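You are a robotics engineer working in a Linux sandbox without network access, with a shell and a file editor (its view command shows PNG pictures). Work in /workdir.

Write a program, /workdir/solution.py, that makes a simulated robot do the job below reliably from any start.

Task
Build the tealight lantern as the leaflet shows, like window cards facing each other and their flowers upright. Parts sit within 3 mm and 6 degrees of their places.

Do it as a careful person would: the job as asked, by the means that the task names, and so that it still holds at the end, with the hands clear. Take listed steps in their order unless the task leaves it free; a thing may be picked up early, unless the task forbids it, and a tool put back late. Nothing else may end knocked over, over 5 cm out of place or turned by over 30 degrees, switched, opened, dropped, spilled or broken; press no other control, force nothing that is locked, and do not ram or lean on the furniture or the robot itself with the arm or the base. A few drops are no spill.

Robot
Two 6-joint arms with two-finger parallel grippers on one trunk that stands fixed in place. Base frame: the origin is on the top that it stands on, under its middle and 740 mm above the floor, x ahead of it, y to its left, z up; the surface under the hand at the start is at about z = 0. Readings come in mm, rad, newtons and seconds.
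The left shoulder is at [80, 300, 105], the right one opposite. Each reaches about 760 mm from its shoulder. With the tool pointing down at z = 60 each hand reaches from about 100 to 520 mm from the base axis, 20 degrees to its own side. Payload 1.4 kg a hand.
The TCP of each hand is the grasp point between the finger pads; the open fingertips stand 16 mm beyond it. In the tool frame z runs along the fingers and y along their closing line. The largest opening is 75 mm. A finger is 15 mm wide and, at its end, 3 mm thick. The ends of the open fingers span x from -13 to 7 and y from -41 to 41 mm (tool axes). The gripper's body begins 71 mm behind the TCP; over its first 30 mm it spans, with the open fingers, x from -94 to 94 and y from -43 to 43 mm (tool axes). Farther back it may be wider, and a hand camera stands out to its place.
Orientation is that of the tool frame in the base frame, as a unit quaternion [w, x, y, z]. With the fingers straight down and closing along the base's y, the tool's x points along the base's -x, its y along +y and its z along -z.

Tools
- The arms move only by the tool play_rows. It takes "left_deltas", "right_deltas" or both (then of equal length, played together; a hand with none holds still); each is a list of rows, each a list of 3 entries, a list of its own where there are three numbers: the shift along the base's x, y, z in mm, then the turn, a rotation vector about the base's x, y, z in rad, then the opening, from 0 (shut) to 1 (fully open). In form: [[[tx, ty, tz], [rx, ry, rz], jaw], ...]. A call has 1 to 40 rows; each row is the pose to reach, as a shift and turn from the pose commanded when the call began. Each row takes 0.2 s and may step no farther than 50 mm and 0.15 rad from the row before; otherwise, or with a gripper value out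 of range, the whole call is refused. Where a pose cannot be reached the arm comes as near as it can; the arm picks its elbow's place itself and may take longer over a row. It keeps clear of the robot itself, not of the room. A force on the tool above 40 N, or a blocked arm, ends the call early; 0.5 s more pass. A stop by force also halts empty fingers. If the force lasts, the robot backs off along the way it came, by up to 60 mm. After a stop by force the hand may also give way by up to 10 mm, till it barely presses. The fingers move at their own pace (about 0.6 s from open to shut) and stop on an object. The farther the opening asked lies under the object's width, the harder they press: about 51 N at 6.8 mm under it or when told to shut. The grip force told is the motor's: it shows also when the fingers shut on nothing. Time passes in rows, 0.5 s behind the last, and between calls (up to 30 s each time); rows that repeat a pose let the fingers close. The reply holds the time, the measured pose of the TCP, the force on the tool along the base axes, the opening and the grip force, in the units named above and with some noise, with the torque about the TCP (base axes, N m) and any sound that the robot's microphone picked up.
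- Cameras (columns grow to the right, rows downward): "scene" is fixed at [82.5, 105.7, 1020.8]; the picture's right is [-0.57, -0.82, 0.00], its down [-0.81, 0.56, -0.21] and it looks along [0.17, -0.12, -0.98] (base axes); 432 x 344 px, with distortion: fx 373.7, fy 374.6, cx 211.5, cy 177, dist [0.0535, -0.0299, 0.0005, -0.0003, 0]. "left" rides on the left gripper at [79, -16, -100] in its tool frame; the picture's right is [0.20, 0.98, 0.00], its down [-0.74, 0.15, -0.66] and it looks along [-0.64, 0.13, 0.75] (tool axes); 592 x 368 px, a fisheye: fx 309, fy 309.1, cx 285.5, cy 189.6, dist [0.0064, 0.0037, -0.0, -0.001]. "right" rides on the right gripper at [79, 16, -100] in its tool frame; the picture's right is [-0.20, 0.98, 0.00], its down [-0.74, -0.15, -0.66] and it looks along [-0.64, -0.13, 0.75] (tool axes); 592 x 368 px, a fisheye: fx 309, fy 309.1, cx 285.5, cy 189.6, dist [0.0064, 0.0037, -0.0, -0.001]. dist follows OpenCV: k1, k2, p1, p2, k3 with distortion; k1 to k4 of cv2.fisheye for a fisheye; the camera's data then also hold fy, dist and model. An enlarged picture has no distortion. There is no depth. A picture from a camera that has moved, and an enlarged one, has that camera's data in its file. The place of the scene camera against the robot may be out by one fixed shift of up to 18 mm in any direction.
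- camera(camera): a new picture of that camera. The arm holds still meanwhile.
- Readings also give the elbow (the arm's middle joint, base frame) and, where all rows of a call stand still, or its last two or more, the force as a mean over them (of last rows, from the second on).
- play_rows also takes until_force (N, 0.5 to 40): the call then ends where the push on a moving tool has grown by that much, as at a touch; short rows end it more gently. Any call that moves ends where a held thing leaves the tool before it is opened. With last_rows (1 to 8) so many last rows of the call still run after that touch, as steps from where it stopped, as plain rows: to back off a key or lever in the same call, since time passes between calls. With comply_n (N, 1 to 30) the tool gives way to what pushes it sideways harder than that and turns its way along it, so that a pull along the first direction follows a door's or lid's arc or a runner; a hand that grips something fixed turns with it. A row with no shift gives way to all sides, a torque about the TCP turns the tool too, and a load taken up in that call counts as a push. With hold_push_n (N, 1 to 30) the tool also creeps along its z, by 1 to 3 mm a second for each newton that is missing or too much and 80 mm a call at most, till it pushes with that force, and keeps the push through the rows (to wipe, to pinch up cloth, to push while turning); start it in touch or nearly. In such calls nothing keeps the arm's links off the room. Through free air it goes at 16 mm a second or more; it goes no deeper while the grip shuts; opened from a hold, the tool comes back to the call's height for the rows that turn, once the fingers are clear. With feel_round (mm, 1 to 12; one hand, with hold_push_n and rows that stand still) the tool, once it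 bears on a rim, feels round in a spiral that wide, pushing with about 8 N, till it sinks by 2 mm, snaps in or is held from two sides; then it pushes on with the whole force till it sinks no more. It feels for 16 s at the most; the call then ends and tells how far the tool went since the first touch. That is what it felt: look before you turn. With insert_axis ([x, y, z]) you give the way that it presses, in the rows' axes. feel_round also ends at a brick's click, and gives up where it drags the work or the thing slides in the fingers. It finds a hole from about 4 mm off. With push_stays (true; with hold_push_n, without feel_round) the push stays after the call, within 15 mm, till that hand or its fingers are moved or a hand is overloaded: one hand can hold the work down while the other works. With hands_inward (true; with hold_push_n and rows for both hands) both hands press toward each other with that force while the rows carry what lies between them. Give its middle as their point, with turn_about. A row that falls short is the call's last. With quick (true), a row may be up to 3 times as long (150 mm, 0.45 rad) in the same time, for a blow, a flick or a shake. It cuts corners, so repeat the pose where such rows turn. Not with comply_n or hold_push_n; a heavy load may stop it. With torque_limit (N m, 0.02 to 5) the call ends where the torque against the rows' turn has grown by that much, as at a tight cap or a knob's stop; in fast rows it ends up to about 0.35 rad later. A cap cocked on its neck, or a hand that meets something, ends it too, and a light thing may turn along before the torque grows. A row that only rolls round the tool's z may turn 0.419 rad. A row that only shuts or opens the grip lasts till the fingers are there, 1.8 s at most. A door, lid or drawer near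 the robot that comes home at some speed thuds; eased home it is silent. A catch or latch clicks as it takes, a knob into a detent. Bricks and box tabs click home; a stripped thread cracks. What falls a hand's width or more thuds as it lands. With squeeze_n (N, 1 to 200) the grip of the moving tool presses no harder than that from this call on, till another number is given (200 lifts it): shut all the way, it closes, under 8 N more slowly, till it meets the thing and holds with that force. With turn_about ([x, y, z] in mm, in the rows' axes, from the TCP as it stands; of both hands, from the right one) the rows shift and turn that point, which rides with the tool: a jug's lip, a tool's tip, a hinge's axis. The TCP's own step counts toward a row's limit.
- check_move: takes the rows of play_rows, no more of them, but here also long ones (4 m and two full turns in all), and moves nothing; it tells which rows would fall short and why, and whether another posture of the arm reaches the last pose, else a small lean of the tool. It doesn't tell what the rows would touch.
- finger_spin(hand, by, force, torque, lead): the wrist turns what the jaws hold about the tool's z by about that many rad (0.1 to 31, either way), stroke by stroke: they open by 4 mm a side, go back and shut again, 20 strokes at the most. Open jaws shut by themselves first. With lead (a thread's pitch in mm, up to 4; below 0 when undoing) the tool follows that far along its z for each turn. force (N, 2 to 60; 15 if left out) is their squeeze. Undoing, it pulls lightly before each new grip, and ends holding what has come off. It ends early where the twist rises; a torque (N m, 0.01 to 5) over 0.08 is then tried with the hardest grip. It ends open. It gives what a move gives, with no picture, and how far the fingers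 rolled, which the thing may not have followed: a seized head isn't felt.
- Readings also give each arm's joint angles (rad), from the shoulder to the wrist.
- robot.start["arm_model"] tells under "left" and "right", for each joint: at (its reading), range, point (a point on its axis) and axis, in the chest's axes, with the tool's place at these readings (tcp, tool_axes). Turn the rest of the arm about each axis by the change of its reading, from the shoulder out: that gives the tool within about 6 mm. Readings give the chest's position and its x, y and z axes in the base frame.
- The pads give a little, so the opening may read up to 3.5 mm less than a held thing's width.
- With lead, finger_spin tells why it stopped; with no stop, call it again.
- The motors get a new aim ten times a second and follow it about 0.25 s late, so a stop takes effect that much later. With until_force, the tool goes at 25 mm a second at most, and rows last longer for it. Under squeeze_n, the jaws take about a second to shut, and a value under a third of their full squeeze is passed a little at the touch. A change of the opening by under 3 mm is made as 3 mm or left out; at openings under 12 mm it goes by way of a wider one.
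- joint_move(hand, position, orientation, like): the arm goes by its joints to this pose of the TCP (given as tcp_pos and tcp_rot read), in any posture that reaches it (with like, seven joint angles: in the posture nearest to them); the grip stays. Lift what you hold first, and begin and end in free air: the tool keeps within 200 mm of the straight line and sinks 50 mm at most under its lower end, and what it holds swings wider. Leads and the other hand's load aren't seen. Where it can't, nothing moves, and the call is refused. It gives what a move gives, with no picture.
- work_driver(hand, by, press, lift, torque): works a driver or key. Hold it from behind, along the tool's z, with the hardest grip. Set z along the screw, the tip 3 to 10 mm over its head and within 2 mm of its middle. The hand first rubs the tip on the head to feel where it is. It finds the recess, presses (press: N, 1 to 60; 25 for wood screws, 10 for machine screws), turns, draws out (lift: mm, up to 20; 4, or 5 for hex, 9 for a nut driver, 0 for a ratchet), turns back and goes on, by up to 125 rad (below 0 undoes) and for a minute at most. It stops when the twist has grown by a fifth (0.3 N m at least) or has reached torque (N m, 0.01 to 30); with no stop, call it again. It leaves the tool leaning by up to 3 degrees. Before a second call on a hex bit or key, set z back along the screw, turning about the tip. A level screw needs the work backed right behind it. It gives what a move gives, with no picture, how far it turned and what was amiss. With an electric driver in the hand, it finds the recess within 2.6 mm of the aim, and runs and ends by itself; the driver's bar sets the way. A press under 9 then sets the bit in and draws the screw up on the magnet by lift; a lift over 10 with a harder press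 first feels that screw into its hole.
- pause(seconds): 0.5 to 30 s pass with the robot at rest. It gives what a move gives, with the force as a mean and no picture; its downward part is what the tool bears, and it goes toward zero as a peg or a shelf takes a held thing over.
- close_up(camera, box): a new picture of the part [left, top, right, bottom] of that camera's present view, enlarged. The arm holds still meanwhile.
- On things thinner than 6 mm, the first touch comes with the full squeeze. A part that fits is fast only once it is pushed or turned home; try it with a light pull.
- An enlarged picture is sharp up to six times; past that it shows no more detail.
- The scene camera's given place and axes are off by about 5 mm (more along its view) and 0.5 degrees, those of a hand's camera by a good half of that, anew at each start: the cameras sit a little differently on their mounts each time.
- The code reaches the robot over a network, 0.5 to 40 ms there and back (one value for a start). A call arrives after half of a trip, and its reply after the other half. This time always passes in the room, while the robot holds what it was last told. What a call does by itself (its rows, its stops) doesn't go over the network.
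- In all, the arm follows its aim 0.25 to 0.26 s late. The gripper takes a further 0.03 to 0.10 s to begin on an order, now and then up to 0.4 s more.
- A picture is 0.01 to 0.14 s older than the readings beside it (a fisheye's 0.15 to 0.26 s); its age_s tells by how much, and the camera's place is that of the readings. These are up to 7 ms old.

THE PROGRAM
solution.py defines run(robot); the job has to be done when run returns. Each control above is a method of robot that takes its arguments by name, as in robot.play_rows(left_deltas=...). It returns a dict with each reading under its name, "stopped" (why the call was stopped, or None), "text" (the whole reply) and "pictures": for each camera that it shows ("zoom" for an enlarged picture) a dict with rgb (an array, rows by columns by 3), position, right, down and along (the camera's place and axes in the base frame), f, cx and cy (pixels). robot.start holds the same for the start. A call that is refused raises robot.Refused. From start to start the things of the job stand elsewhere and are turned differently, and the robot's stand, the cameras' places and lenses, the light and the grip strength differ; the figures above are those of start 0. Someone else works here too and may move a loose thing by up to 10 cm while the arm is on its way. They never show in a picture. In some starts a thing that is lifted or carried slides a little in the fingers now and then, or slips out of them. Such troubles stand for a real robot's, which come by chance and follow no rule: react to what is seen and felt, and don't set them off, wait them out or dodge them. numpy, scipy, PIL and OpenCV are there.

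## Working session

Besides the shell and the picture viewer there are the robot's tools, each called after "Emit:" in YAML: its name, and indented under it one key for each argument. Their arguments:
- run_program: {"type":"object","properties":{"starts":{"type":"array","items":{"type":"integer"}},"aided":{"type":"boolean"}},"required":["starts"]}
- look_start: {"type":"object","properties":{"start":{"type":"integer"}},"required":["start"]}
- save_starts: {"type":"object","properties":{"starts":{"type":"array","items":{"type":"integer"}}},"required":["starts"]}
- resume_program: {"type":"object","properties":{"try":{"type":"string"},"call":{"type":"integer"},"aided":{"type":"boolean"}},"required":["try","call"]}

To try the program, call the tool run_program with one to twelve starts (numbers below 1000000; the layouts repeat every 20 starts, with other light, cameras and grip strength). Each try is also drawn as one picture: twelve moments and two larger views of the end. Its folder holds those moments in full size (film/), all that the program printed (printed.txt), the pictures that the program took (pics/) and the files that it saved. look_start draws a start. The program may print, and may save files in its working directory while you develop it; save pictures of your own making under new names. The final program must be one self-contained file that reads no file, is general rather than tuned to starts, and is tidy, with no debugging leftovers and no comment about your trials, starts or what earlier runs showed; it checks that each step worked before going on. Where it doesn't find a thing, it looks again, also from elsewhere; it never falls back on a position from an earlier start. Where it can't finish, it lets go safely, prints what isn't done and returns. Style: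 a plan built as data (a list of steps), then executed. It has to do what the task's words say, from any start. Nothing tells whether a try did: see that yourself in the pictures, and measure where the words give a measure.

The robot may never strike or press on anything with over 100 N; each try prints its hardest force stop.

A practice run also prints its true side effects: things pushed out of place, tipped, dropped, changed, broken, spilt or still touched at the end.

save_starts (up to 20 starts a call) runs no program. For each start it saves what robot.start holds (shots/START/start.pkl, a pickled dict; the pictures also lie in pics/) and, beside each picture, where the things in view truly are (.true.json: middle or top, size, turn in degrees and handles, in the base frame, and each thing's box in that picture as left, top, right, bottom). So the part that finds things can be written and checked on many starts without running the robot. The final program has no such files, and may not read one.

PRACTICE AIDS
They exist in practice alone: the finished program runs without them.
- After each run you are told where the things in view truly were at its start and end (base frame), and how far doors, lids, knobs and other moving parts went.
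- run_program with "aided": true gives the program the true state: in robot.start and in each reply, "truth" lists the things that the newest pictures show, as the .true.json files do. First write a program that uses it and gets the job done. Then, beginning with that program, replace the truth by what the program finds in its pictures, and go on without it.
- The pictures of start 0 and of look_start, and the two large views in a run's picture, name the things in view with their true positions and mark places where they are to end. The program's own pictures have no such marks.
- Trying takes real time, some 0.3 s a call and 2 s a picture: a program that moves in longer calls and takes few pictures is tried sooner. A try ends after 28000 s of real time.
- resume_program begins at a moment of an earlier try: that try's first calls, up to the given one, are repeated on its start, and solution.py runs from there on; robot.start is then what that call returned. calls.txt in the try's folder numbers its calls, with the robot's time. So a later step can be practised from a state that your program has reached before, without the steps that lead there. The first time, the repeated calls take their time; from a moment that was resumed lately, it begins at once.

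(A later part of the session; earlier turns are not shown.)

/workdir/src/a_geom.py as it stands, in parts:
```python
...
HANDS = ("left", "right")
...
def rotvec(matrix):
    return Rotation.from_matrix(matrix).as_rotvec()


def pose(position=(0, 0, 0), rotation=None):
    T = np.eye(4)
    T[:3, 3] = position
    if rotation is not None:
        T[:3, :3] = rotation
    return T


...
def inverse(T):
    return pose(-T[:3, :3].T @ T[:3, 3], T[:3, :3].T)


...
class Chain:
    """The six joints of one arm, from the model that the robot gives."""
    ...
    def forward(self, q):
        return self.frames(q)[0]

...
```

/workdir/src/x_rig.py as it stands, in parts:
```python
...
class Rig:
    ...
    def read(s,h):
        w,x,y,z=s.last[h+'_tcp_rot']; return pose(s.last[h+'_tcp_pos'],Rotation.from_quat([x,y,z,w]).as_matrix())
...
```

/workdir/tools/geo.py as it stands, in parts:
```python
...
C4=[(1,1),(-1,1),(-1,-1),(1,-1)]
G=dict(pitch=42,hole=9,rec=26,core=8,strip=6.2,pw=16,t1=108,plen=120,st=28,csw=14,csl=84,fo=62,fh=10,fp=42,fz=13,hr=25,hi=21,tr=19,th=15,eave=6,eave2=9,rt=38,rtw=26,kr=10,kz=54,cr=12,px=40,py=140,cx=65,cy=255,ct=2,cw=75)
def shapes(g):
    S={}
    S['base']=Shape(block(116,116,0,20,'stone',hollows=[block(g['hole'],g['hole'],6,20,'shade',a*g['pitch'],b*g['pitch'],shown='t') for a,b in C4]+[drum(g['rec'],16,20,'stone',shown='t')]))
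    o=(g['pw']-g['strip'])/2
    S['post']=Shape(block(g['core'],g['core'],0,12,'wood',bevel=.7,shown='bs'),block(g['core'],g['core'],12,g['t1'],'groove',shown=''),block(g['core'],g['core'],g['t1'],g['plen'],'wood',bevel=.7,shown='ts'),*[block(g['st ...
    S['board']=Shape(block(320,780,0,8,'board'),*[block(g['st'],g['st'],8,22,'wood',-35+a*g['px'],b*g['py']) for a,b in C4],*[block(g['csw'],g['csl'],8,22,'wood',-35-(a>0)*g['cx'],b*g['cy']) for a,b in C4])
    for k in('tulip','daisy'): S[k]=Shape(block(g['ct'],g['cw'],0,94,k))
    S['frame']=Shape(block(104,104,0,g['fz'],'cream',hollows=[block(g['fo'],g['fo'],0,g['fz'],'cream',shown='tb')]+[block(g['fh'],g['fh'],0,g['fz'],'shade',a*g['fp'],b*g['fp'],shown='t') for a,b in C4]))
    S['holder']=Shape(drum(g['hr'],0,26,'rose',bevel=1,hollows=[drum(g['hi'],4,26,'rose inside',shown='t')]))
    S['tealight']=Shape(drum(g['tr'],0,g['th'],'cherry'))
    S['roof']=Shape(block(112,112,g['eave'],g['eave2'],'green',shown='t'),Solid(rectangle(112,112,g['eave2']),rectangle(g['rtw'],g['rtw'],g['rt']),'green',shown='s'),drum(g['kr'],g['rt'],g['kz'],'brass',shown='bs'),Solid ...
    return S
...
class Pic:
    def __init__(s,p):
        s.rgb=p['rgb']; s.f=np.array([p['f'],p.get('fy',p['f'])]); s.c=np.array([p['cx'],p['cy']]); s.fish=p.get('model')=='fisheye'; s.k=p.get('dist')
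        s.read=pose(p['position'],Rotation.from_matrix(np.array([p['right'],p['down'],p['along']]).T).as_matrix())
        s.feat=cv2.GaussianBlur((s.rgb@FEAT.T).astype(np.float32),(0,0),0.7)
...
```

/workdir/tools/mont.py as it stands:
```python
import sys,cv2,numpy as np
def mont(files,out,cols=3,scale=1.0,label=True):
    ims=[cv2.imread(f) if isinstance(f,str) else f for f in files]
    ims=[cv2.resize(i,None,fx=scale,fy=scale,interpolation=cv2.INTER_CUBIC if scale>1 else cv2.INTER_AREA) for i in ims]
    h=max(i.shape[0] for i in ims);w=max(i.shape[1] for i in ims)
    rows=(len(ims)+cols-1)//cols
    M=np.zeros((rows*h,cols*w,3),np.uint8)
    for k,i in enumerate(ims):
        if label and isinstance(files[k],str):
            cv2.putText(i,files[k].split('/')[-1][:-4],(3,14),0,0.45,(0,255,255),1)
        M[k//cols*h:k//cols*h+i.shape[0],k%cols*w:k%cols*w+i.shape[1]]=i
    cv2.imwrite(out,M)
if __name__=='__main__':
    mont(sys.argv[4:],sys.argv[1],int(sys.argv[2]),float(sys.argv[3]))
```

View /workdir/start0/pics/000_scene.png

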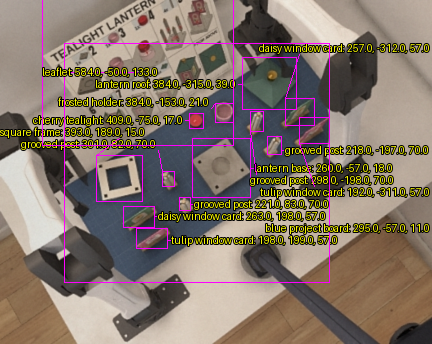

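```bash
cd /workdir && ls runs/005_start10/pics | head -80 && cat tools/kin2.py tools/geo2.py && python -c "
import json;print(json.load(open('shots/0/pics/000_scene.true.json')))" | head -c 3500
```

```text
000_left.json
000_left.png
000_right.json
000_right.png
000_scene.json
000_scene.png
003_zoom.json
003_zoom.png
004_zoom.json
004_zoom.png
005_zoom.json
005_zoom.png
006_zoom.json
006_zoom.png
009_right.json
009_right.png
010_zoom.json
010_zoom.png
015_right.json
015_right.png
016_zoom.json
016_zoom.png
021_right.json
021_right.png
022_zoom.json
022_zoom.png
023_zoom.json
023_zoom.png
028_right.json
028_right.png
029_zoom.json
029_zoom.png
030_zoom.json
030_zoom.png
034_right.json
034_right.png
035_zoom.json
035_zoom.png
036_zoom.json
036_zoom.png
042_right.json
042_right.png
043_zoom.json
043_zoom.png
048_right.json
048_right.png
049_zoom.json
049_zoom.png
050_zoom.json
050_zoom.png
052_right.json
052_right.png
053_zoom.json
053_zoom.png
054_zoom.json
054_zoom.png
056_right.json
056_right.png
057_zoom.json
057_zoom.png
058_zoom.json
058_zoom.png
061_right.json
061_right.png
062_zoom.json
062_zoom.png
063_zoom.json
063_zoom.png
065_right.json
065_right.png
066_zoom.json
066_zoom.png
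067_zoom.json
067_zoom.png
069_right.json
069_right.png
070_zoom.json
070_zoom.png
071_zoom.json
071_zoom.png
exec(open('/workdir/tools/geo.py').read())
D=pickle.load(open('/workdir/runs/ba.pkl','rb'))
def grav(ch,q):
    T,p,a=ch.frames(q)
    ms=[(1,(p[1]+p[2])/2,1.47),(2,(p[2]+p[3])/2,.98),(3,(p[3]+p[4])/2,.47),(4,p[5],.4),(5,apply(T,[-44,0,-90]),.6)]
    return np.array([sum(np.cross(c-p[j],-Z*9.81*m)@a[j] for k,c,m in ms if k>=j)/1000 for j in range(6)])
for st,tp,vs in D[:2]:
  for h in HANDS:
    ch=Chain(st['arm_model'][h],pose((0,0,105))); V=[v for v in vs if v['h']==h]
    print(h,'mount',np.mean([v['mount'][:3,3] for v in V],0), 'fk err',np.mean([difference(v['Tr'],ch.forward(v['q'][ch.used])) for v in V],0)*[1,1,1,1e3,1e3,1e3],np.std([difference(v['Tr'],ch.forward(v['q'][ch.used])) for v in V],0)*[1,1,1,1e3,1e3,1e3])
    M=pose(np.mean([v['mount'][:3,3] for v in V],0),Rotation.from_matrix([v['mount'][:3,:3] for v in V]).mean().as_matrix())
    for terms in ('omgbw','ombw','omgbt','ombt','omt'):
        A=[];y=[]
        for v in V:
            Tr=Pic(v['pics'][0]).read@inverse(M); q=ch.solve(Tr,v['q'][ch.used],-1); T,J=ch.jacobian(q); qc=ch.solve(v['cmd'],q,-1)
            qt=ch.solve(v['C']@inverse(M),q,-1); d=J@(qt-q)
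            Rb=np.kron(np.eye(2),T[:3,:3]); Wm=np.eye(6); Wm[:3,3:]=np.cross(np.eye(3),T[:3,3]-ch.points[0]).T
            cols=dict(o=J*.03,m=Rb*[3,3,3,.006,.006,.006],g=J*grav(ch,q)*.005,b=J*np.sign(qc-q)*.005,w=Wm*[20,20,20,.01,.01,.01],t=Wm*[20,20,20,0,0,0],s=J*(q-ch.at)*.01)
            A.append(np.hstack([cols[t] for t in terms])); y.append(d)
        w=np.tile([1/.2]*3+[1/.001]*3,len(V)); A=np.vstack(A); y=np.concatenate(y)
        x=np.linalg.solve((A*w[:,None]).T@(A*w[:,None])+np.eye(A.shape[1]),(A*w[:,None]).T@(y*w)); r=(y-A@x).reshape(-1,6)
        print('  ',terms,'res',r.std(0)*[1,1,1,1e3,1e3,1e3])
        if terms in('omgbw',): print(x.reshape(-1,6)*np.array([[30]*6,[3,3,3,6,6,6],[5]*6,[5]*6,[20,20,20,10,10,10]])); J0=ch.jacobian(ch.at)[1]; print('offset effect at start',(J0@(x[:6]*.03+x[12:18]*.005*grav(ch,ch.at)))[:3],(J0@(x[:6]*.03))[:3],grav(ch,ch.at))
exec(open('/workdir/tools/geo.py').read())
import sys,time; sys.path.insert(0,'/workdir/tools'); from mont import mont
runs=['004_start0','004_start1','005_start10']; D=[pickle.load(open(f'/workdir/runs/{r}/views.pkl','rb')) for r in runs]
D[2]=(D[2][0],D[2][1],D[2][2][:6])
keys=list(G); extra=['rawdx','rawdy','rawf','biasraw','biaszoom']; ex=np.zeros(len(extra))
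n=len(keys)+len(extra); bidx=[]; vidx=[]
for st,tp,vs in D:
    bidx.append(n); n+=6*len(tp); vidx.append(n); n+=6*len(vs)
    for v in vs: v['P']=[Pic(p) for p in v['pics']]
T0=[[T.copy() for _,T in d[1]] for d in D]
def sig(nm):
    if nm=='board': return np.array([.05,.05,.01,1e-5,1e-5,2e-4])
    if nm=='post': return np.array([2,2,.05,.03,.03,.05])
    if nm in('tulip','daisy'): return np.array([2,2,.1,.002,.05,.03])
    if nm=='frame': return np.array([2,2,.5,.02,.02,.03])
    return np.array([2,2,.02,3e-4,3e-4,.02 if nm in('base','roof') else 1e-4])
for it,(W,sg) in enumerate([(10,4),(8,3),(6,2),(5,1.5),(4,1.2),(4,1),(4,1)]):
    SH=shapes(G); SHd=[shapes({**G,k:G[k]+.02}) for k in keys]
    H=np.zeros((n,n)); b=np.zeros(n); ims=[]; rs=[]
    for ri,(st,tp,vs) in enumerate(D):
        for vi,v in enumerate(vs):
            C=v['C']; bodies=[(SH[k],T) for k,T in tp]
            for pic in v['P']:
                S,e=samples(pic,C,bodies+[(gripper(v['op']),C@inverse(v['mount']))]); 
                if ri==2: m=np.array([tp[int(i)][0]!='frame' for i in S[:,0]]); S,e=S[m],e[m]
                if len(S)==0: continue
                pos,q=peaks(pic,S[:,3:5],S[:,5:7],e,W); nr=S[:,5:7]
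                Jx=np.c_[nr*pic.fish,((S[:,3:5]-pic.c)*nr).sum(1)*pic.fish/300,-np.tanh(e[:,0]/40)*pic.fish,-np.tanh(e[:,0]/40)*(not pic.fish)]
                pos=pos-(Jx@ex)[:,None]
                w=q*np.exp(-.5*(pos/(sg*(.6 if pic.fish else 1)))**2); k=w.argmax(1); i=np.arange(len(k)); w=w[i,k]; r=pos[i,k]
                J=np.zeros((len(S),n)); J[:,len(keys):len(keys)+len(extra)]=Jx
                Pw=apply(C,S[:,7:10]); Jc=camjac(pic,C,Pw,nr); J[:,vidx[ri]+6*vi:vidx[ri]+6*vi+6]=Jc; g=-Jc[:,:3]
                for bi,(nm,T) in enumerate(tp):
                    m=np.nonzero(S[:,0]==bi)[0]
                    if not len(m): continue
                    J[m,bidx[ri]+6*bi:bidx[ri]+6*bi+6]=np.c_[g[m],np.cross(Pw[m]-T[:3,3],g[m])]
                    ei=S[m,1].astype(int); t=S[m,2:3]; E=SH[nm].edges[ei]
                    for ki in range(len(keys)):
                        dE=(SHd[ki][nm].edges[ei]-E)/.02; J[m,ki]=(((dE[:,:3]*(1-t)+dE[:,3:6]*t)@T[:3,:3].T)*g[m]).sum(1)
                H+=J.T@(J*w[:,None]); b+=J.T@(w*r); rs+=list(r[w>.3])
                if not pic.fish: ims.append(draw(pic,S,w))
        for bi,(nm,T) in enumerate(tp):
            s=slice(bidx[ri]+6*bi,bidx[ri]+6*bi+6); H[s,s]+=np.diag(sig(nm)**-2.); b[s]+=difference(T0[ri][bi],T)/sig(nm)**2
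    H+=np.eye(n)*.05; x=np.linalg.solve(H,b)
    for i,k in enumerate(keys): G[k]+=x[i]
    ex+=x[len(keys):len(keys)+len(extra)]
    for ri,(st,tp,vs) in enumerate(D):
        for bi in range(len(tp)): tp[bi][1]=nudged(tp[bi][1],x[bidx[ri]+6*bi:][:6])
        for vi,v in enumerate(vs): v['C']=nudged(v['C'],x[vidx[ri]+6*vi:][:6])
    print(it,len(rs),np.std(rs))
Hi=np.linalg.inv(H); sd=np.sqrt(np.diag(Hi))
print({k:'%.2f+-%.2f'%(G[k],sd[i]) for i,k in enumerate(keys)}); print(dict(zip(extra,ex.round(2))))
for ri,(st,tp,vs) in enumerate(D):
    B=[T for k,T in tp if k=='board'][0]
    if ri==1:
      for k,T in tp: M=inverse(B)@T; print(k,M[:3,3],rotvec(M[:3,:3])/DEG)
    for vi,v in enumerate(vs): del v['P']; s=slice(vidx[ri]+6*vi,vidx[ri]+6*vi+6); v['cov']=Hi[s,s]
pickle.dump(D,open('/workdir/runs/ba.pkl','wb'))
mont([ims[i] for i in (14,-1,-2,-3,-7,-8)],'/workdir/pics/m.png',3)
{'time_s': 0.0, 'things': [{'name': 'lantern base', 'centre': [260.0, -57.0, 18.0], 'size': [116.0, 116.0, 20.0], 'yaw': -91.0, 'tilt': 0, 'foot_top_z': [8.0, 28.0], 'box': [192, 138, 250, 197]}, {'name': 'frosted holder', 'centre': [384.0, -153.0, 21.0], 'size': [50.0, 50.0, 26.0], 'yaw': 116.0, 'tilt': 0, 'foot_top_z': [8.0, 34.0], 'box': [215, 103, 233, 122]}, {'name': 'cherry tealight', 'centre': [409.0, -75.0, 17.0], 'size': [38.0, 38.0, 17.0], 'yaw': 95.0, 'tilt': 0, 'foot_top_z': [8.0, 25.0], 'box': [189, 113, 203, 128]}, {'name': 'grooved post', 'centre': [221.0, 83.0, 70.0], 'size': [16.0, 16.0, 120.0], 'yaw': -91.0, 'tilt': 0, 'foot_top_z': [10.0, 130.0], 'box': [179, 197, 190, 210]}, {'name': 'grooved post', 'centre': [301.0, 82.0, 70.0], 'size': [16.0, 16.0, 120.0], 'yaw': -91.0, 'tilt': 0, 'foot_top_z': [10.0, 130.0], 'box': [162, 171, 174, 186]}, {'name': 'grooved post', 'centre':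 [218.0, -197.0, 70.0], 'size': [16.0, 16.0, 120.0], 'yaw': -91.0, 'tilt': 0, 'foot_top_z': [10.0, 130.0], 'box': [267, 136, 281, 154]}, {'name': 'grooved post', 'centre': [298.0, -198.0, 70.0], 'size': [16.0, 16.0, 120.0], 'yaw': -91.0, 'tilt': 0, 'foot_top_z': [10.0, 130.0], 'box': [250, 111, 263, 131]}, {'name': 'tulip window card', 'centre': [198.0, 199.0, 57.0], 'size': [75.0, 2.0, 94.0], 'yaw': -91.0, 'tilt': 1, 'foot_top_z': [10.0, 104.0], 'box': [136, 228, 167, 248]}, {'name': 'tulip window card', 'centre': [192.0, -311.0, 57.0], 'size': [75.0, 2.0, 94.0], 'yaw': -91.0, 'tilt': 1, 'foot_top_z': [10.0, 104.0], 'box': [299, 117, 329, 143]}, {'name': 'daisy window card', 'centre': [263.0, 198.0, 57.0], 'size': [75.0, 2.0, 94.0], 'yaw': -91.0, 'tilt': 1, 'foot_top_z': [10.0, 104.0], 'box': [123, 206, 154, 227]}, {'name': 'daisy window card', 'centre': [257.0, -312.0, 57.0], 'size': [75.0, 2.0, 94.0], 'yaw': -91.0, 'tilt': 1, 'foot_top_z': [10.0, 104.0], 'box': [285, 98, 314, 125]}, {'name': 'square frame', 'centre': [393.0, 189.0, 15.0], 'size': [104.0, 104.0, 13.0], 'yaw': 68.0, 'tilt': 0, 'foot_top_z': [8.0, 21.0], 'box': [96, 155, 142, 201]}, {'name': 'lantern roof', 'centre': [384.0, -315.0, 39.0], 'size': [112.0, 112.0, 61.0], 'yaw': -75.0, 'tilt': 0, 'foot_top_z': [8.0, 69.0], 'box': [242, 57, 296, 109]}, {'name': 'blue project board', 'centre': [295.0, -57.0, 11.0], 'size': [780.0, 320.0, 22.0], 'yaw': -91.0, 'tilt': 0, 'foot_top_z': [0.0, 22.0], 'box': [64, 43, 329, 282]}, {'name': 'leaflet', 'centre': [584.0, -50.0, 133.0], 'size': [420.0, 193.0, 265.0], 'yaw': -90.0, 'tilt': 0, 'foot_top_z': [0.0, 265.0], 'box': [42, -2, 233, 145]}]}
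```

```bash
cd /workdir && ls runs/004_start0/pics | head -60; cat src/x_exp2.py; cat tools/kin1.py | head -40
```

```text
000_left.json
000_left.png
000_right.json
000_right.png
000_scene.json
000_scene.png
006_left.json
006_left.png
007_zoom.json
007_zoom.png
009_left.json
009_left.png
011_left.json
011_left.png
012_zoom.json
012_zoom.png
015_left.json
015_left.png
017_left.json
017_left.png
018_zoom.json
018_zoom.png
020_left.json
020_left.png
023_left.json
023_left.png
024_zoom.json
024_zoom.png
026_left.json
026_left.png
029_left.json
029_left.png
030_zoom.json
030_zoom.png
032_left.json
032_left.png
034_left.json
034_left.png
035_zoom.json
035_zoom.png
038_left.json
038_left.png
040_left.json
040_left.png
041_zoom.json
041_zoom.png
043_left.json
043_left.png
166_right.json
166_right.png
167_zoom.json
167_zoom.png
170_right.json
170_right.png
172_right.json
172_right.png
173_zoom.json
173_zoom.png
176_right.json
176_right.png
def zoom(g,cam,P,size,pic=None):
    p=pic or g.r.start['pictures'][cam]
    v=np.array([p['right'],p['down'],p['along']])@(np.array(P)-p['position'])
    if cam=='scene': uv=v[:2]/v[2]*p['f']+[p['cx'],p['cy']]
    else: uv=unit(v[:2])*math.atan2(norm(v[:2]),v[2])*p['f']+[p['cx'],p['cy']]
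    H,W=p['rgb'].shape[:2]; h=size if cam!='scene' else int(size*H/W)
    u0=int(np.clip(uv[0]-size/2,0,W-size)); v0=int(np.clip(uv[1]-h/2,0,H-h))
    g.call('close_up',camera=cam,box=[u0,v0,u0+size,v0+h])
def run(robot):
    np.set_printoptions(suppress=True,linewidth=200)
    g=Rig(robot)
    th={}
    for t in robot.start['truth']: th.setdefault(t['name'],[]).append(np.array(t['centre']))
    try:
        g.jm('left',tool_pose((380,300,200),0,25*DEG)); g.jm('right',tool_pose((380,-300,200),0,25*DEG))
        for n in ('lantern roof','cherry tealight','frosted holder','square frame'): zoom(g,'scene',th[n][0],75)
        b=th['lantern base'][0]
        # close views of parts by the right hand
        for P,hd,ln,back,z in [(th['lantern roof'][0],20,35,30,170),(th['lantern roof'][0],20,0,-10,110),(b+[40,-140,100],60,20,10,170),(b+[-40,-140,100],20,5,-10,160),(b+[-40,-140,100],90,30,10,165)]:
            p=P-rot(Z*hd*DEG)@X*back; p[2]=z
            g.line('right',tool_pose(p+Z*max(0,165-z),hd*DEG,max(ln,15)*DEG),0)
            g.line('right',tool_pose(p,hd*DEG,ln*DEG),3)
            pic=g.call('camera',camera='right')['pictures']['right']
            zoom(g,'right',P,220 if P[2]<60 else 110,pic)
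            if P[2]>60: zoom(g,'right',P-Z*50,250,pic)
            g.line('right',tool_pose(p+Z*max(0,165-z),hd*DEG,max(ln,15)*DEG),0)
        # low view of the roof
        P=th['lantern roof'][0]
        g.line('right',tool_pose(P+[-30,-130,130],70*DEG,35*DEG),0)
        g.line('right',tool_pose(P+[-30,-130,5],70*DEG,48*DEG),3)
        pic=g.call('camera',camera='right')['pictures']['right']; zoom(g,'right',P,220,pic)
        g.line('right',tool_pose(P+[-30,-130,130],70*DEG,35*DEG),0)
        # the right gripper from the scene camera and the left camera
        g.line('left',tool_pose((420,400,200),20*DEG,25*DEG),0)
        for hd,jaw in [(20,1),(20,0),(65,0),(110,0),(110,1),(150,1)]:
            T=tool_pose((b[0],b[1]-40,160),hd*DEG,0)
            T=nudged(T,np.r_[0,0,0,rot(Z*57*DEG)@(-Y)*20*DEG])
            g.line('right',T,4,jaw)
            g.call('camera',camera='right')
            zoom(g,'scene',apply(T,[0,0,-70]),170); zoom(g,'scene',apply(T,[-10,0,-30]),85)
    finally:
        pickle.dump(g.log,open('log.pkl','wb'))
exec(open('/workdir/tools/geo.py').read())
D=pickle.load(open('/workdir/runs/ba.pkl','rb'))
def grav(ch,q):
    T,p,a=ch.frames(q)
    ms=[(1,(p[1]+p[2])/2,1.47),(2,(p[2]+p[3])/2,.98),(3,(p[3]+p[4])/2,.47),(4,p[5],.4),(5,apply(T,[-44,0,-90]),.6)]
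    return np.array([sum(np.cross(c-p[j],-Z*9.81*m)@a[j] for k,c,m in ms if k>=j)/1000 for j in range(6)])
for st,tp,vs in D[:2]:
  for h in HANDS:
    ch=Chain(st['arm_model'][h],pose((0,0,105))); V=[v for v in vs if v['h']==h]
    print(h,'mount',np.mean([v['mount'][:3,3] for v in V],0), 'fk err',np.mean([difference(v['Tr'],ch.forward(v['q'][ch.used])) for v in V],0)*[1,1,1,1e3,1e3,1e3],np.std([difference(v['Tr'],ch.forward(v['q'][ch.used])) for v in V],0)*[1,1,1,1e3,1e3,1e3])
    M=pose(np.mean([v['mount'][:3,3] for v in V],0),Rotation.from_matrix([v['mount'][:3,:3] for v in V]).mean().as_matrix())
    for terms in ('om','omg','omgb','omgbw','omgbws'):
        A=[];y=[]
        for v in V:
            Tr=Pic(v['pics'][0]).read@inverse(M); q=ch.solve(Tr,v['q'][ch.used],-1); T,J=ch.jacobian(q); qc=ch.solve(v['cmd'],q,-1)
            qt=ch.solve(v['C']@inverse(M),q,-1); d=J@(qt-q)
            Rb=np.kron(np.eye(2),T[:3,:3]); Wm=np.eye(6); Wm[:3,3:]=np.cross(np.eye(3),T[:3,3]-ch.points[0]).T
            cols=dict(o=J*.03,m=Rb*[3,3,3,.006,.006,.006],g=J*grav(ch,q)*.005,b=J*np.sign(qc-q)*.005,w=Wm*[2,2,2,.01,.01,.01],s=J*(q-ch.at)*.01)
            A.append(np.hstack([cols[t] for t in terms])); y.append(d)
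        w=np.tile([1/.2]*3+[1/.001]*3,len(V)); A=np.vstack(A); y=np.concatenate(y)
        x=np.linalg.solve((A*w[:,None]).T@(A*w[:,None])+np.eye(A.shape[1]),(A*w[:,None]).T@(y*w)); r=(y-A@x).reshape(-1,6)
        print('  ',terms,'res',r.std(0)*[1,1,1,1e3,1e3,1e3])
        if terms in('omgb',): print(x.reshape(-1,6)*np.array([[30]*6,[3,3,3,6,6,6],[5]*6,[5]*6]))
```

```bash
cd /workdir && python tools/mont.py pics/m.png 2 1 start0/pics/000_left.png start0/pics/000_right.png runs/004_start0/pics/011_left.png runs/005_start10/pics/021_right.png runs/004_start0/pics/012_zoom.png runs/005_start10/pics/023_zoom.png
```

```text
(no output)
```

View /workdir/pics/m.png

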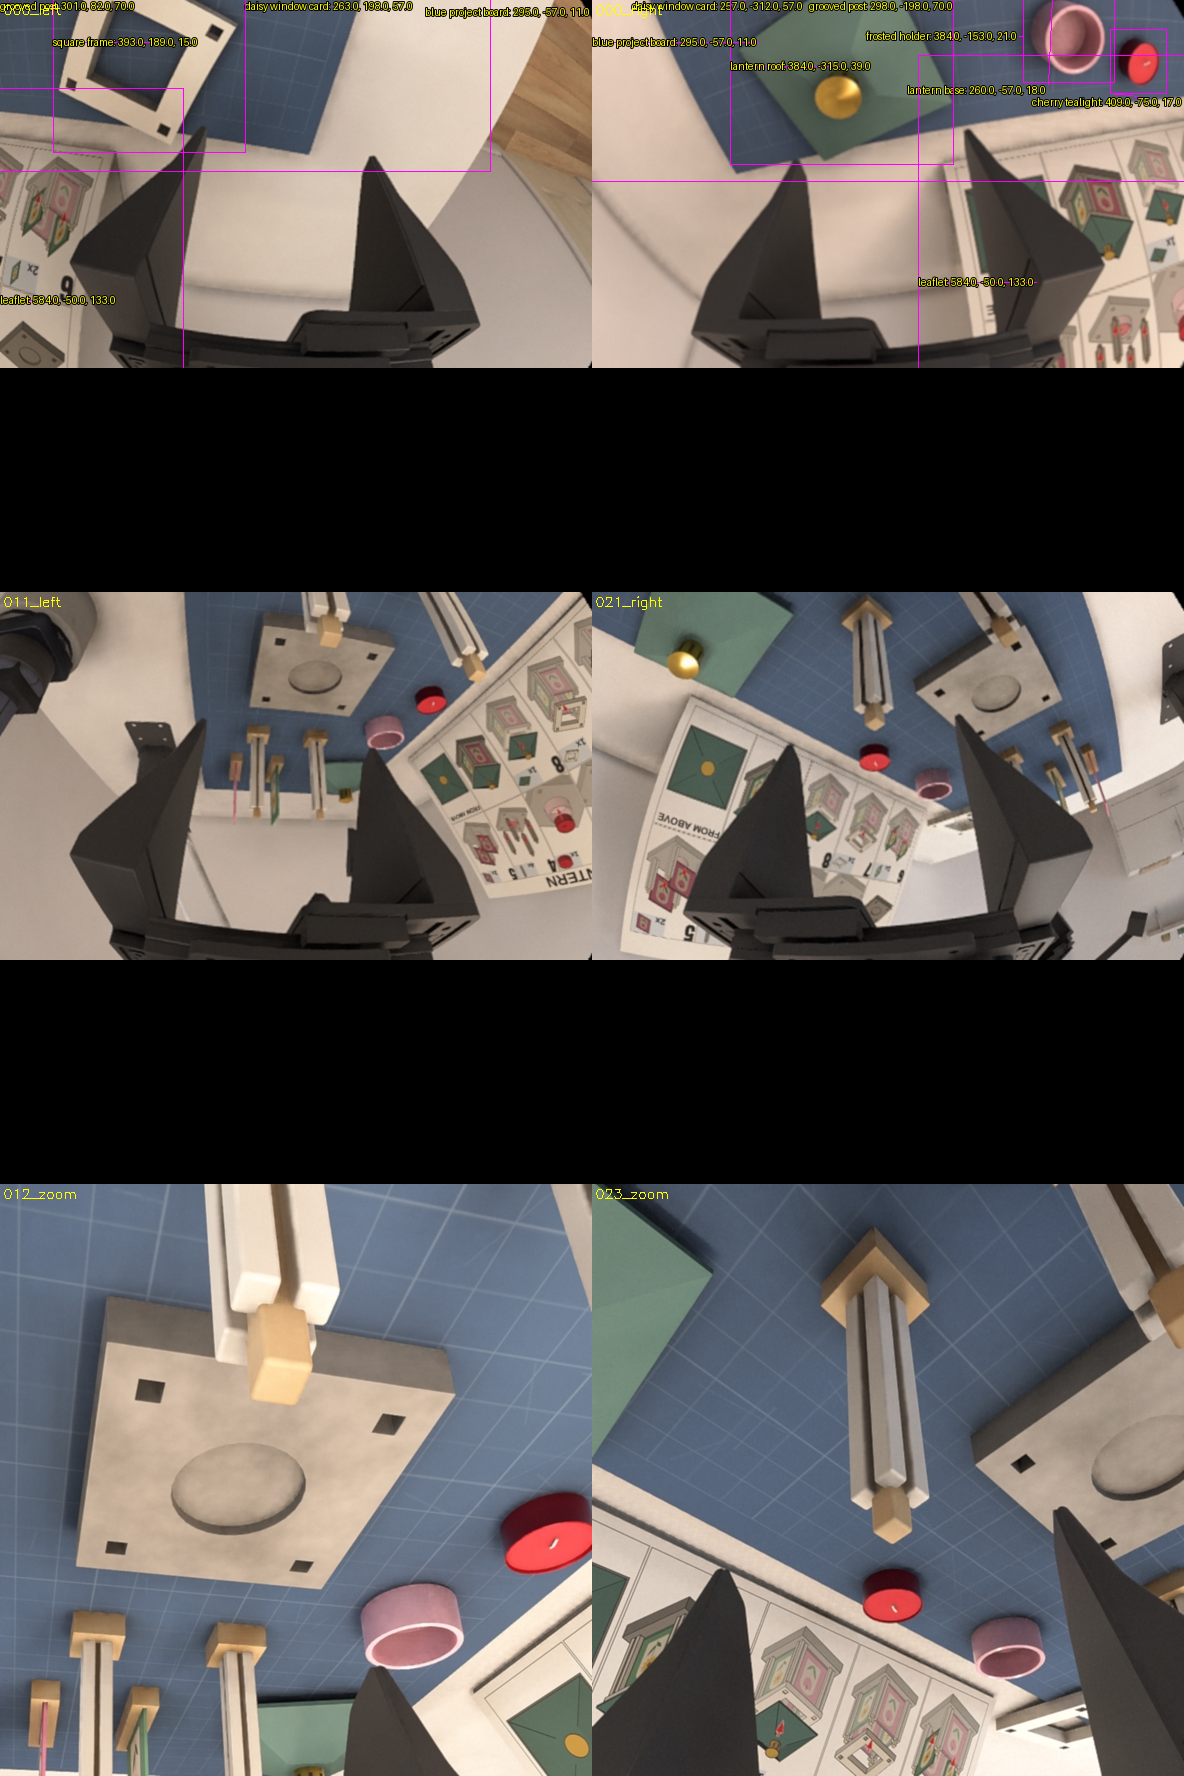

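```bash
cd /workdir && export OMP_NUM_THREADS=1 OPENBLAS_NUM_THREADS=1 && sed -i "s/s.c=np.array(\[p\['cx'\],p\['cy'\]\]);/s.c=np.array([p['cx'],p['cy']])-.5;/; s/'rose',bevel=1,/'rose',/; s/csw=14/csw=18/; s/eave2=9,/eave2=11,/; s/rtw=26,kr=10,kz=54/rtw=29,kr=11,kz=57/" tools/geo.py && time python tools/geo2.py; python - <<'E'
import pickle
L=pickle.load(open('/workdir/runs/005_start10/log.pkl','rb'))
for n,k,r,c in L:
    if n=='close_up' and k['camera']!='scene':
        p=r['pictures']['zoom']; print(k,{a:b for a,b in p.items() if a in('f','fy','cx','cy','age_s')},p['rgb'].shape)
print(L[0][2]['arm_model']['left'])
E
```

```text
0 72908 1.4911403931687912
1 72898 0.5888575335320243
2 71855 0.5192317156134785
3 70190 0.4528928065582585
4 68269 0.4005515957994619
5 66413 0.35441467100746704
6 66336 0.35060366559331874
{'pitch': '42.05+-0.01', 'hole': '8.72+-0.02', 'rec': '26.07+-0.02', 'core': '7.91+-0.01', 'strip': '6.49+-0.01', 'pw': '15.99+-0.01', 't1': '107.99+-0.03', 'plen': '120.07+-0.03', 'st': '27.83+-0.02', 'csw': '17.82+-0.04', 'csl': '83.54+-0.25', 'fo': '62.19+-0.10', 'fh': '9.31+-0.15', 'fp': '42.06+-0.08', 'fz': '11.83+-0.09', 'hr': '24.87+-0.02', 'hi': '21.73+-0.04', 'tr': '18.32+-0.03', 'th': '16.20+-0.05', 'eave': '6.00+-4.47', 'eave2': '11.27+-0.07', 'rt': '38.64+-0.11', 'rtw': '26.54+-0.71', 'kr': '11.17+-0.05', 'kz': '57.15+-0.08', 'cr': '12.84+-0.04', 'px': '40.05+-0.01', 'py': '140.17+-0.02', 'cx': '65.00+-0.03', 'cy': '255.14+-0.13', 'ct': '2.12+-0.04', 'cw': '75.12+-0.14'}
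{'rawdx': np.float64(-0.14), 'rawdy': np.float64(-0.18), 'rawf': np.float64(-0.03), 'biasraw': np.float64(0.22), 'biaszoom': np.float64(0.24)}
base [-35.     0.03   7.97] [-0.02  0.   -0.02]
holder [ 83.98 124.87   7.94] [  0.01  -0.01 -36.  ]
tealight [ 131.69 -104.46    8.02] [-0. -0. 58.]
post [-74.99 139.97   9.99] [-0.11 -0.08  0.26]
post [  5.08 140.12  10.02] [-0.05 -0.13 -0.07]
post [ -75.07 -140.13    9.98] [-0.04 -0.07 -0.16]
post [   5.08 -140.25    9.99] [-0.07 -0.06 -0.6 ]
tulip [-100.08  255.19   10.06] [-0.05  0.8   0.09]
tulip [ -99.83 -255.1    10.  ] [ 0.02  0.59 -0.09]
daisy [-35.03 255.14  10.01] [-0.    0.85  0.02]
daisy [ -34.75 -255.05   10.02] [0.04 0.71 0.12]
frame [ 82.16 282.35   9.21] [ -0.05   0.02 -26.6 ]
roof [  81.02 -297.      7.99] [-0.    0.   94.91]
board [0. 0. 0.] [0. 0. 0.]
{'camera': 'right', 'box': [166, 0, 386, 220]} {'f': 690.5, 'cx': 324.1, 'cy': 517.1, 'age_s': 0.206} (592, 592, 3)
{'camera': 'right', 'box': [172, 0, 392, 220]} {'f': 691.2, 'cx': 306.2, 'cy': 516.0, 'age_s': 0.206} (592, 592, 3)
{'camera': 'right', 'box': [232, 62, 342, 172]} {'f': 1535.4, 'cx': 287.6, 'cy': 679.6, 'age_s': 0.218} (592, 592, 3)
{'camera': 'right', 'box': [157, 0, 407, 250]} {'f': 598.8, 'cx': 305.3, 'cy': 458.2, 'age_s': 0.215} (592, 592, 3)
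{'camera': 'right', 'box': [227, 52, 337, 162]} {'f': 1505.8, 'cx': 314.6, 'cy': 726.4, 'age_s': 0.204} (592, 592, 3)
{'camera': 'right', 'box': [157, 0, 407, 250]} {'f': 598.8, 'cx': 305.3, 'cy': 458.2, 'age_s': 0.191} (592, 592, 3)
{'camera': 'right', 'box': [227, 45, 337, 155]} {'f': 1487.2, 'cx': 314.7, 'cy': 759.2, 'age_s': 0.223} (592, 592, 3)
{'camera': 'right', 'box': [149, 0, 399, 250]} {'f': 598.0, 'cx': 326.8, 'cy': 459.6, 'age_s': 0.209} (592, 592, 3)
{'camera': 'right', 'box': [214, 62, 434, 282]} {'f': 729.6, 'cx': 184.5, 'cy': 347.7, 'age_s': 0.22} (592, 592, 3)
{'at': [0.011, 0.43616, 0.0, 1.27828, 1.43309, 1.56137, 0.01431], 'range': [[-2.58309, 3.01942], [-1.53589, 2.05949], [0.0, 0.0], [0.03491, 3.05433], [-1.53589, 1.53589], [0.03491, 3.10669], [-2.05949, 2.05949]], 'point': [[60.0, 300.0, -40.9], [80.0, 299.8, 0.0], [80.0, 299.8, 0.0], [191.5, 298.5, 239.3], [442.6, 295.8, 263.6], [481.6, 295.4, 189.4], [441.9, 295.5, 154.3]], 'axis': [[0.0, 0.0, -1.0], [0.011, 0.9999, 0.0], [0.0, 0.0, 0.0], [0.011, 0.9999, 0.0], [0.011, 0.9999, 0.0], [0.9999, -0.011, -0.006], [0.0061, 0.0093, 0.9999]], 'slides': [False, False, False, False, False, False, False], 'tcp': [397.1, 294.1, 23.6], 'tool_axes': [[-1.0, -0.0033, 0.0061], [-0.0034, 1.0, -0.0093], [-0.0061, -0.0093, -0.9999]]}
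real	0m54.854s
user	0m53.854s
sys	0m0.888s
```

```bash
cd /workdir && export OMP_NUM_THREADS=1 OPENBLAS_NUM_THREADS=1 && python - <<'E'
import cv2,numpy as np,pickle
exec(open('/workdir/tools/geo.py').read())
ims=[]
for f,box in [('runs/005_start10/pics/022_zoom.png',None),('runs/005_start10/pics/030_zoom.png',None),('runs/005_start10/pics/043_zoom.png',None)]:
    im=cv2.imread(f); ims.append((255*(im/255.)**.55).astype(np.uint8))
a=np.hstack(ims)
ims=[]
for f in ['runs/005_start10/pics/048_right.png','runs/005_start10/pics/052_right.png']:
    im=cv2.imread(f)[100:,74:518]; ims.append(cv2.resize((255*(im/255.)**.55).astype(np.uint8),None,fx=2,fy=2,interpolation=cv2.INTER_CUBIC))
cv2.imwrite('pics/m.png',np.vstack([a,np.hstack(ims)]))
for s in range(20):
    st=pickle.load(open(f'shots/{s}/start.pkl','rb')); o=[]
    for h in HANDS:
        ch=Chain(st['arm_model'][h],pose((0,0,105))); M=inverse(ch.forward(np.array(st[h+'_joint angles'])[ch.used]))@Pic(st['pictures'][h]).read
        o+=list(M[:3,3])+list(rotvec(M[:3,:3])*1000)
    if s in(0,1,2,8,9):print(s,np.round(o,1))
E
```

```text
0 [  78.8  -15.9 -100.9 -600.  -487.3 1303.6   79.    16.   -99.8 -515.2 -631.7 1691.3]
1 [  78.5  -16.2 -100.1 -597.2 -487.9 1304.3   78.3   16.4  -99.9 -513.1 -634.  1688.7]
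2 [  78.5  -15.9 -100.4 -600.4 -487.6 1305.1   78.9   16.2  -99.8 -515.4 -630.8 1691.3]
8 [  77.8  -15.9  -99.1 -599.2 -485.  1303.7   78.6   16.3  -99.6 -514.5 -632.5 1689.3]
9 [  78.6  -15.9 -100.4 -599.1 -490.  1303.5   78.7   16.7  -99.9 -515.9 -633.3 1689.1]
```

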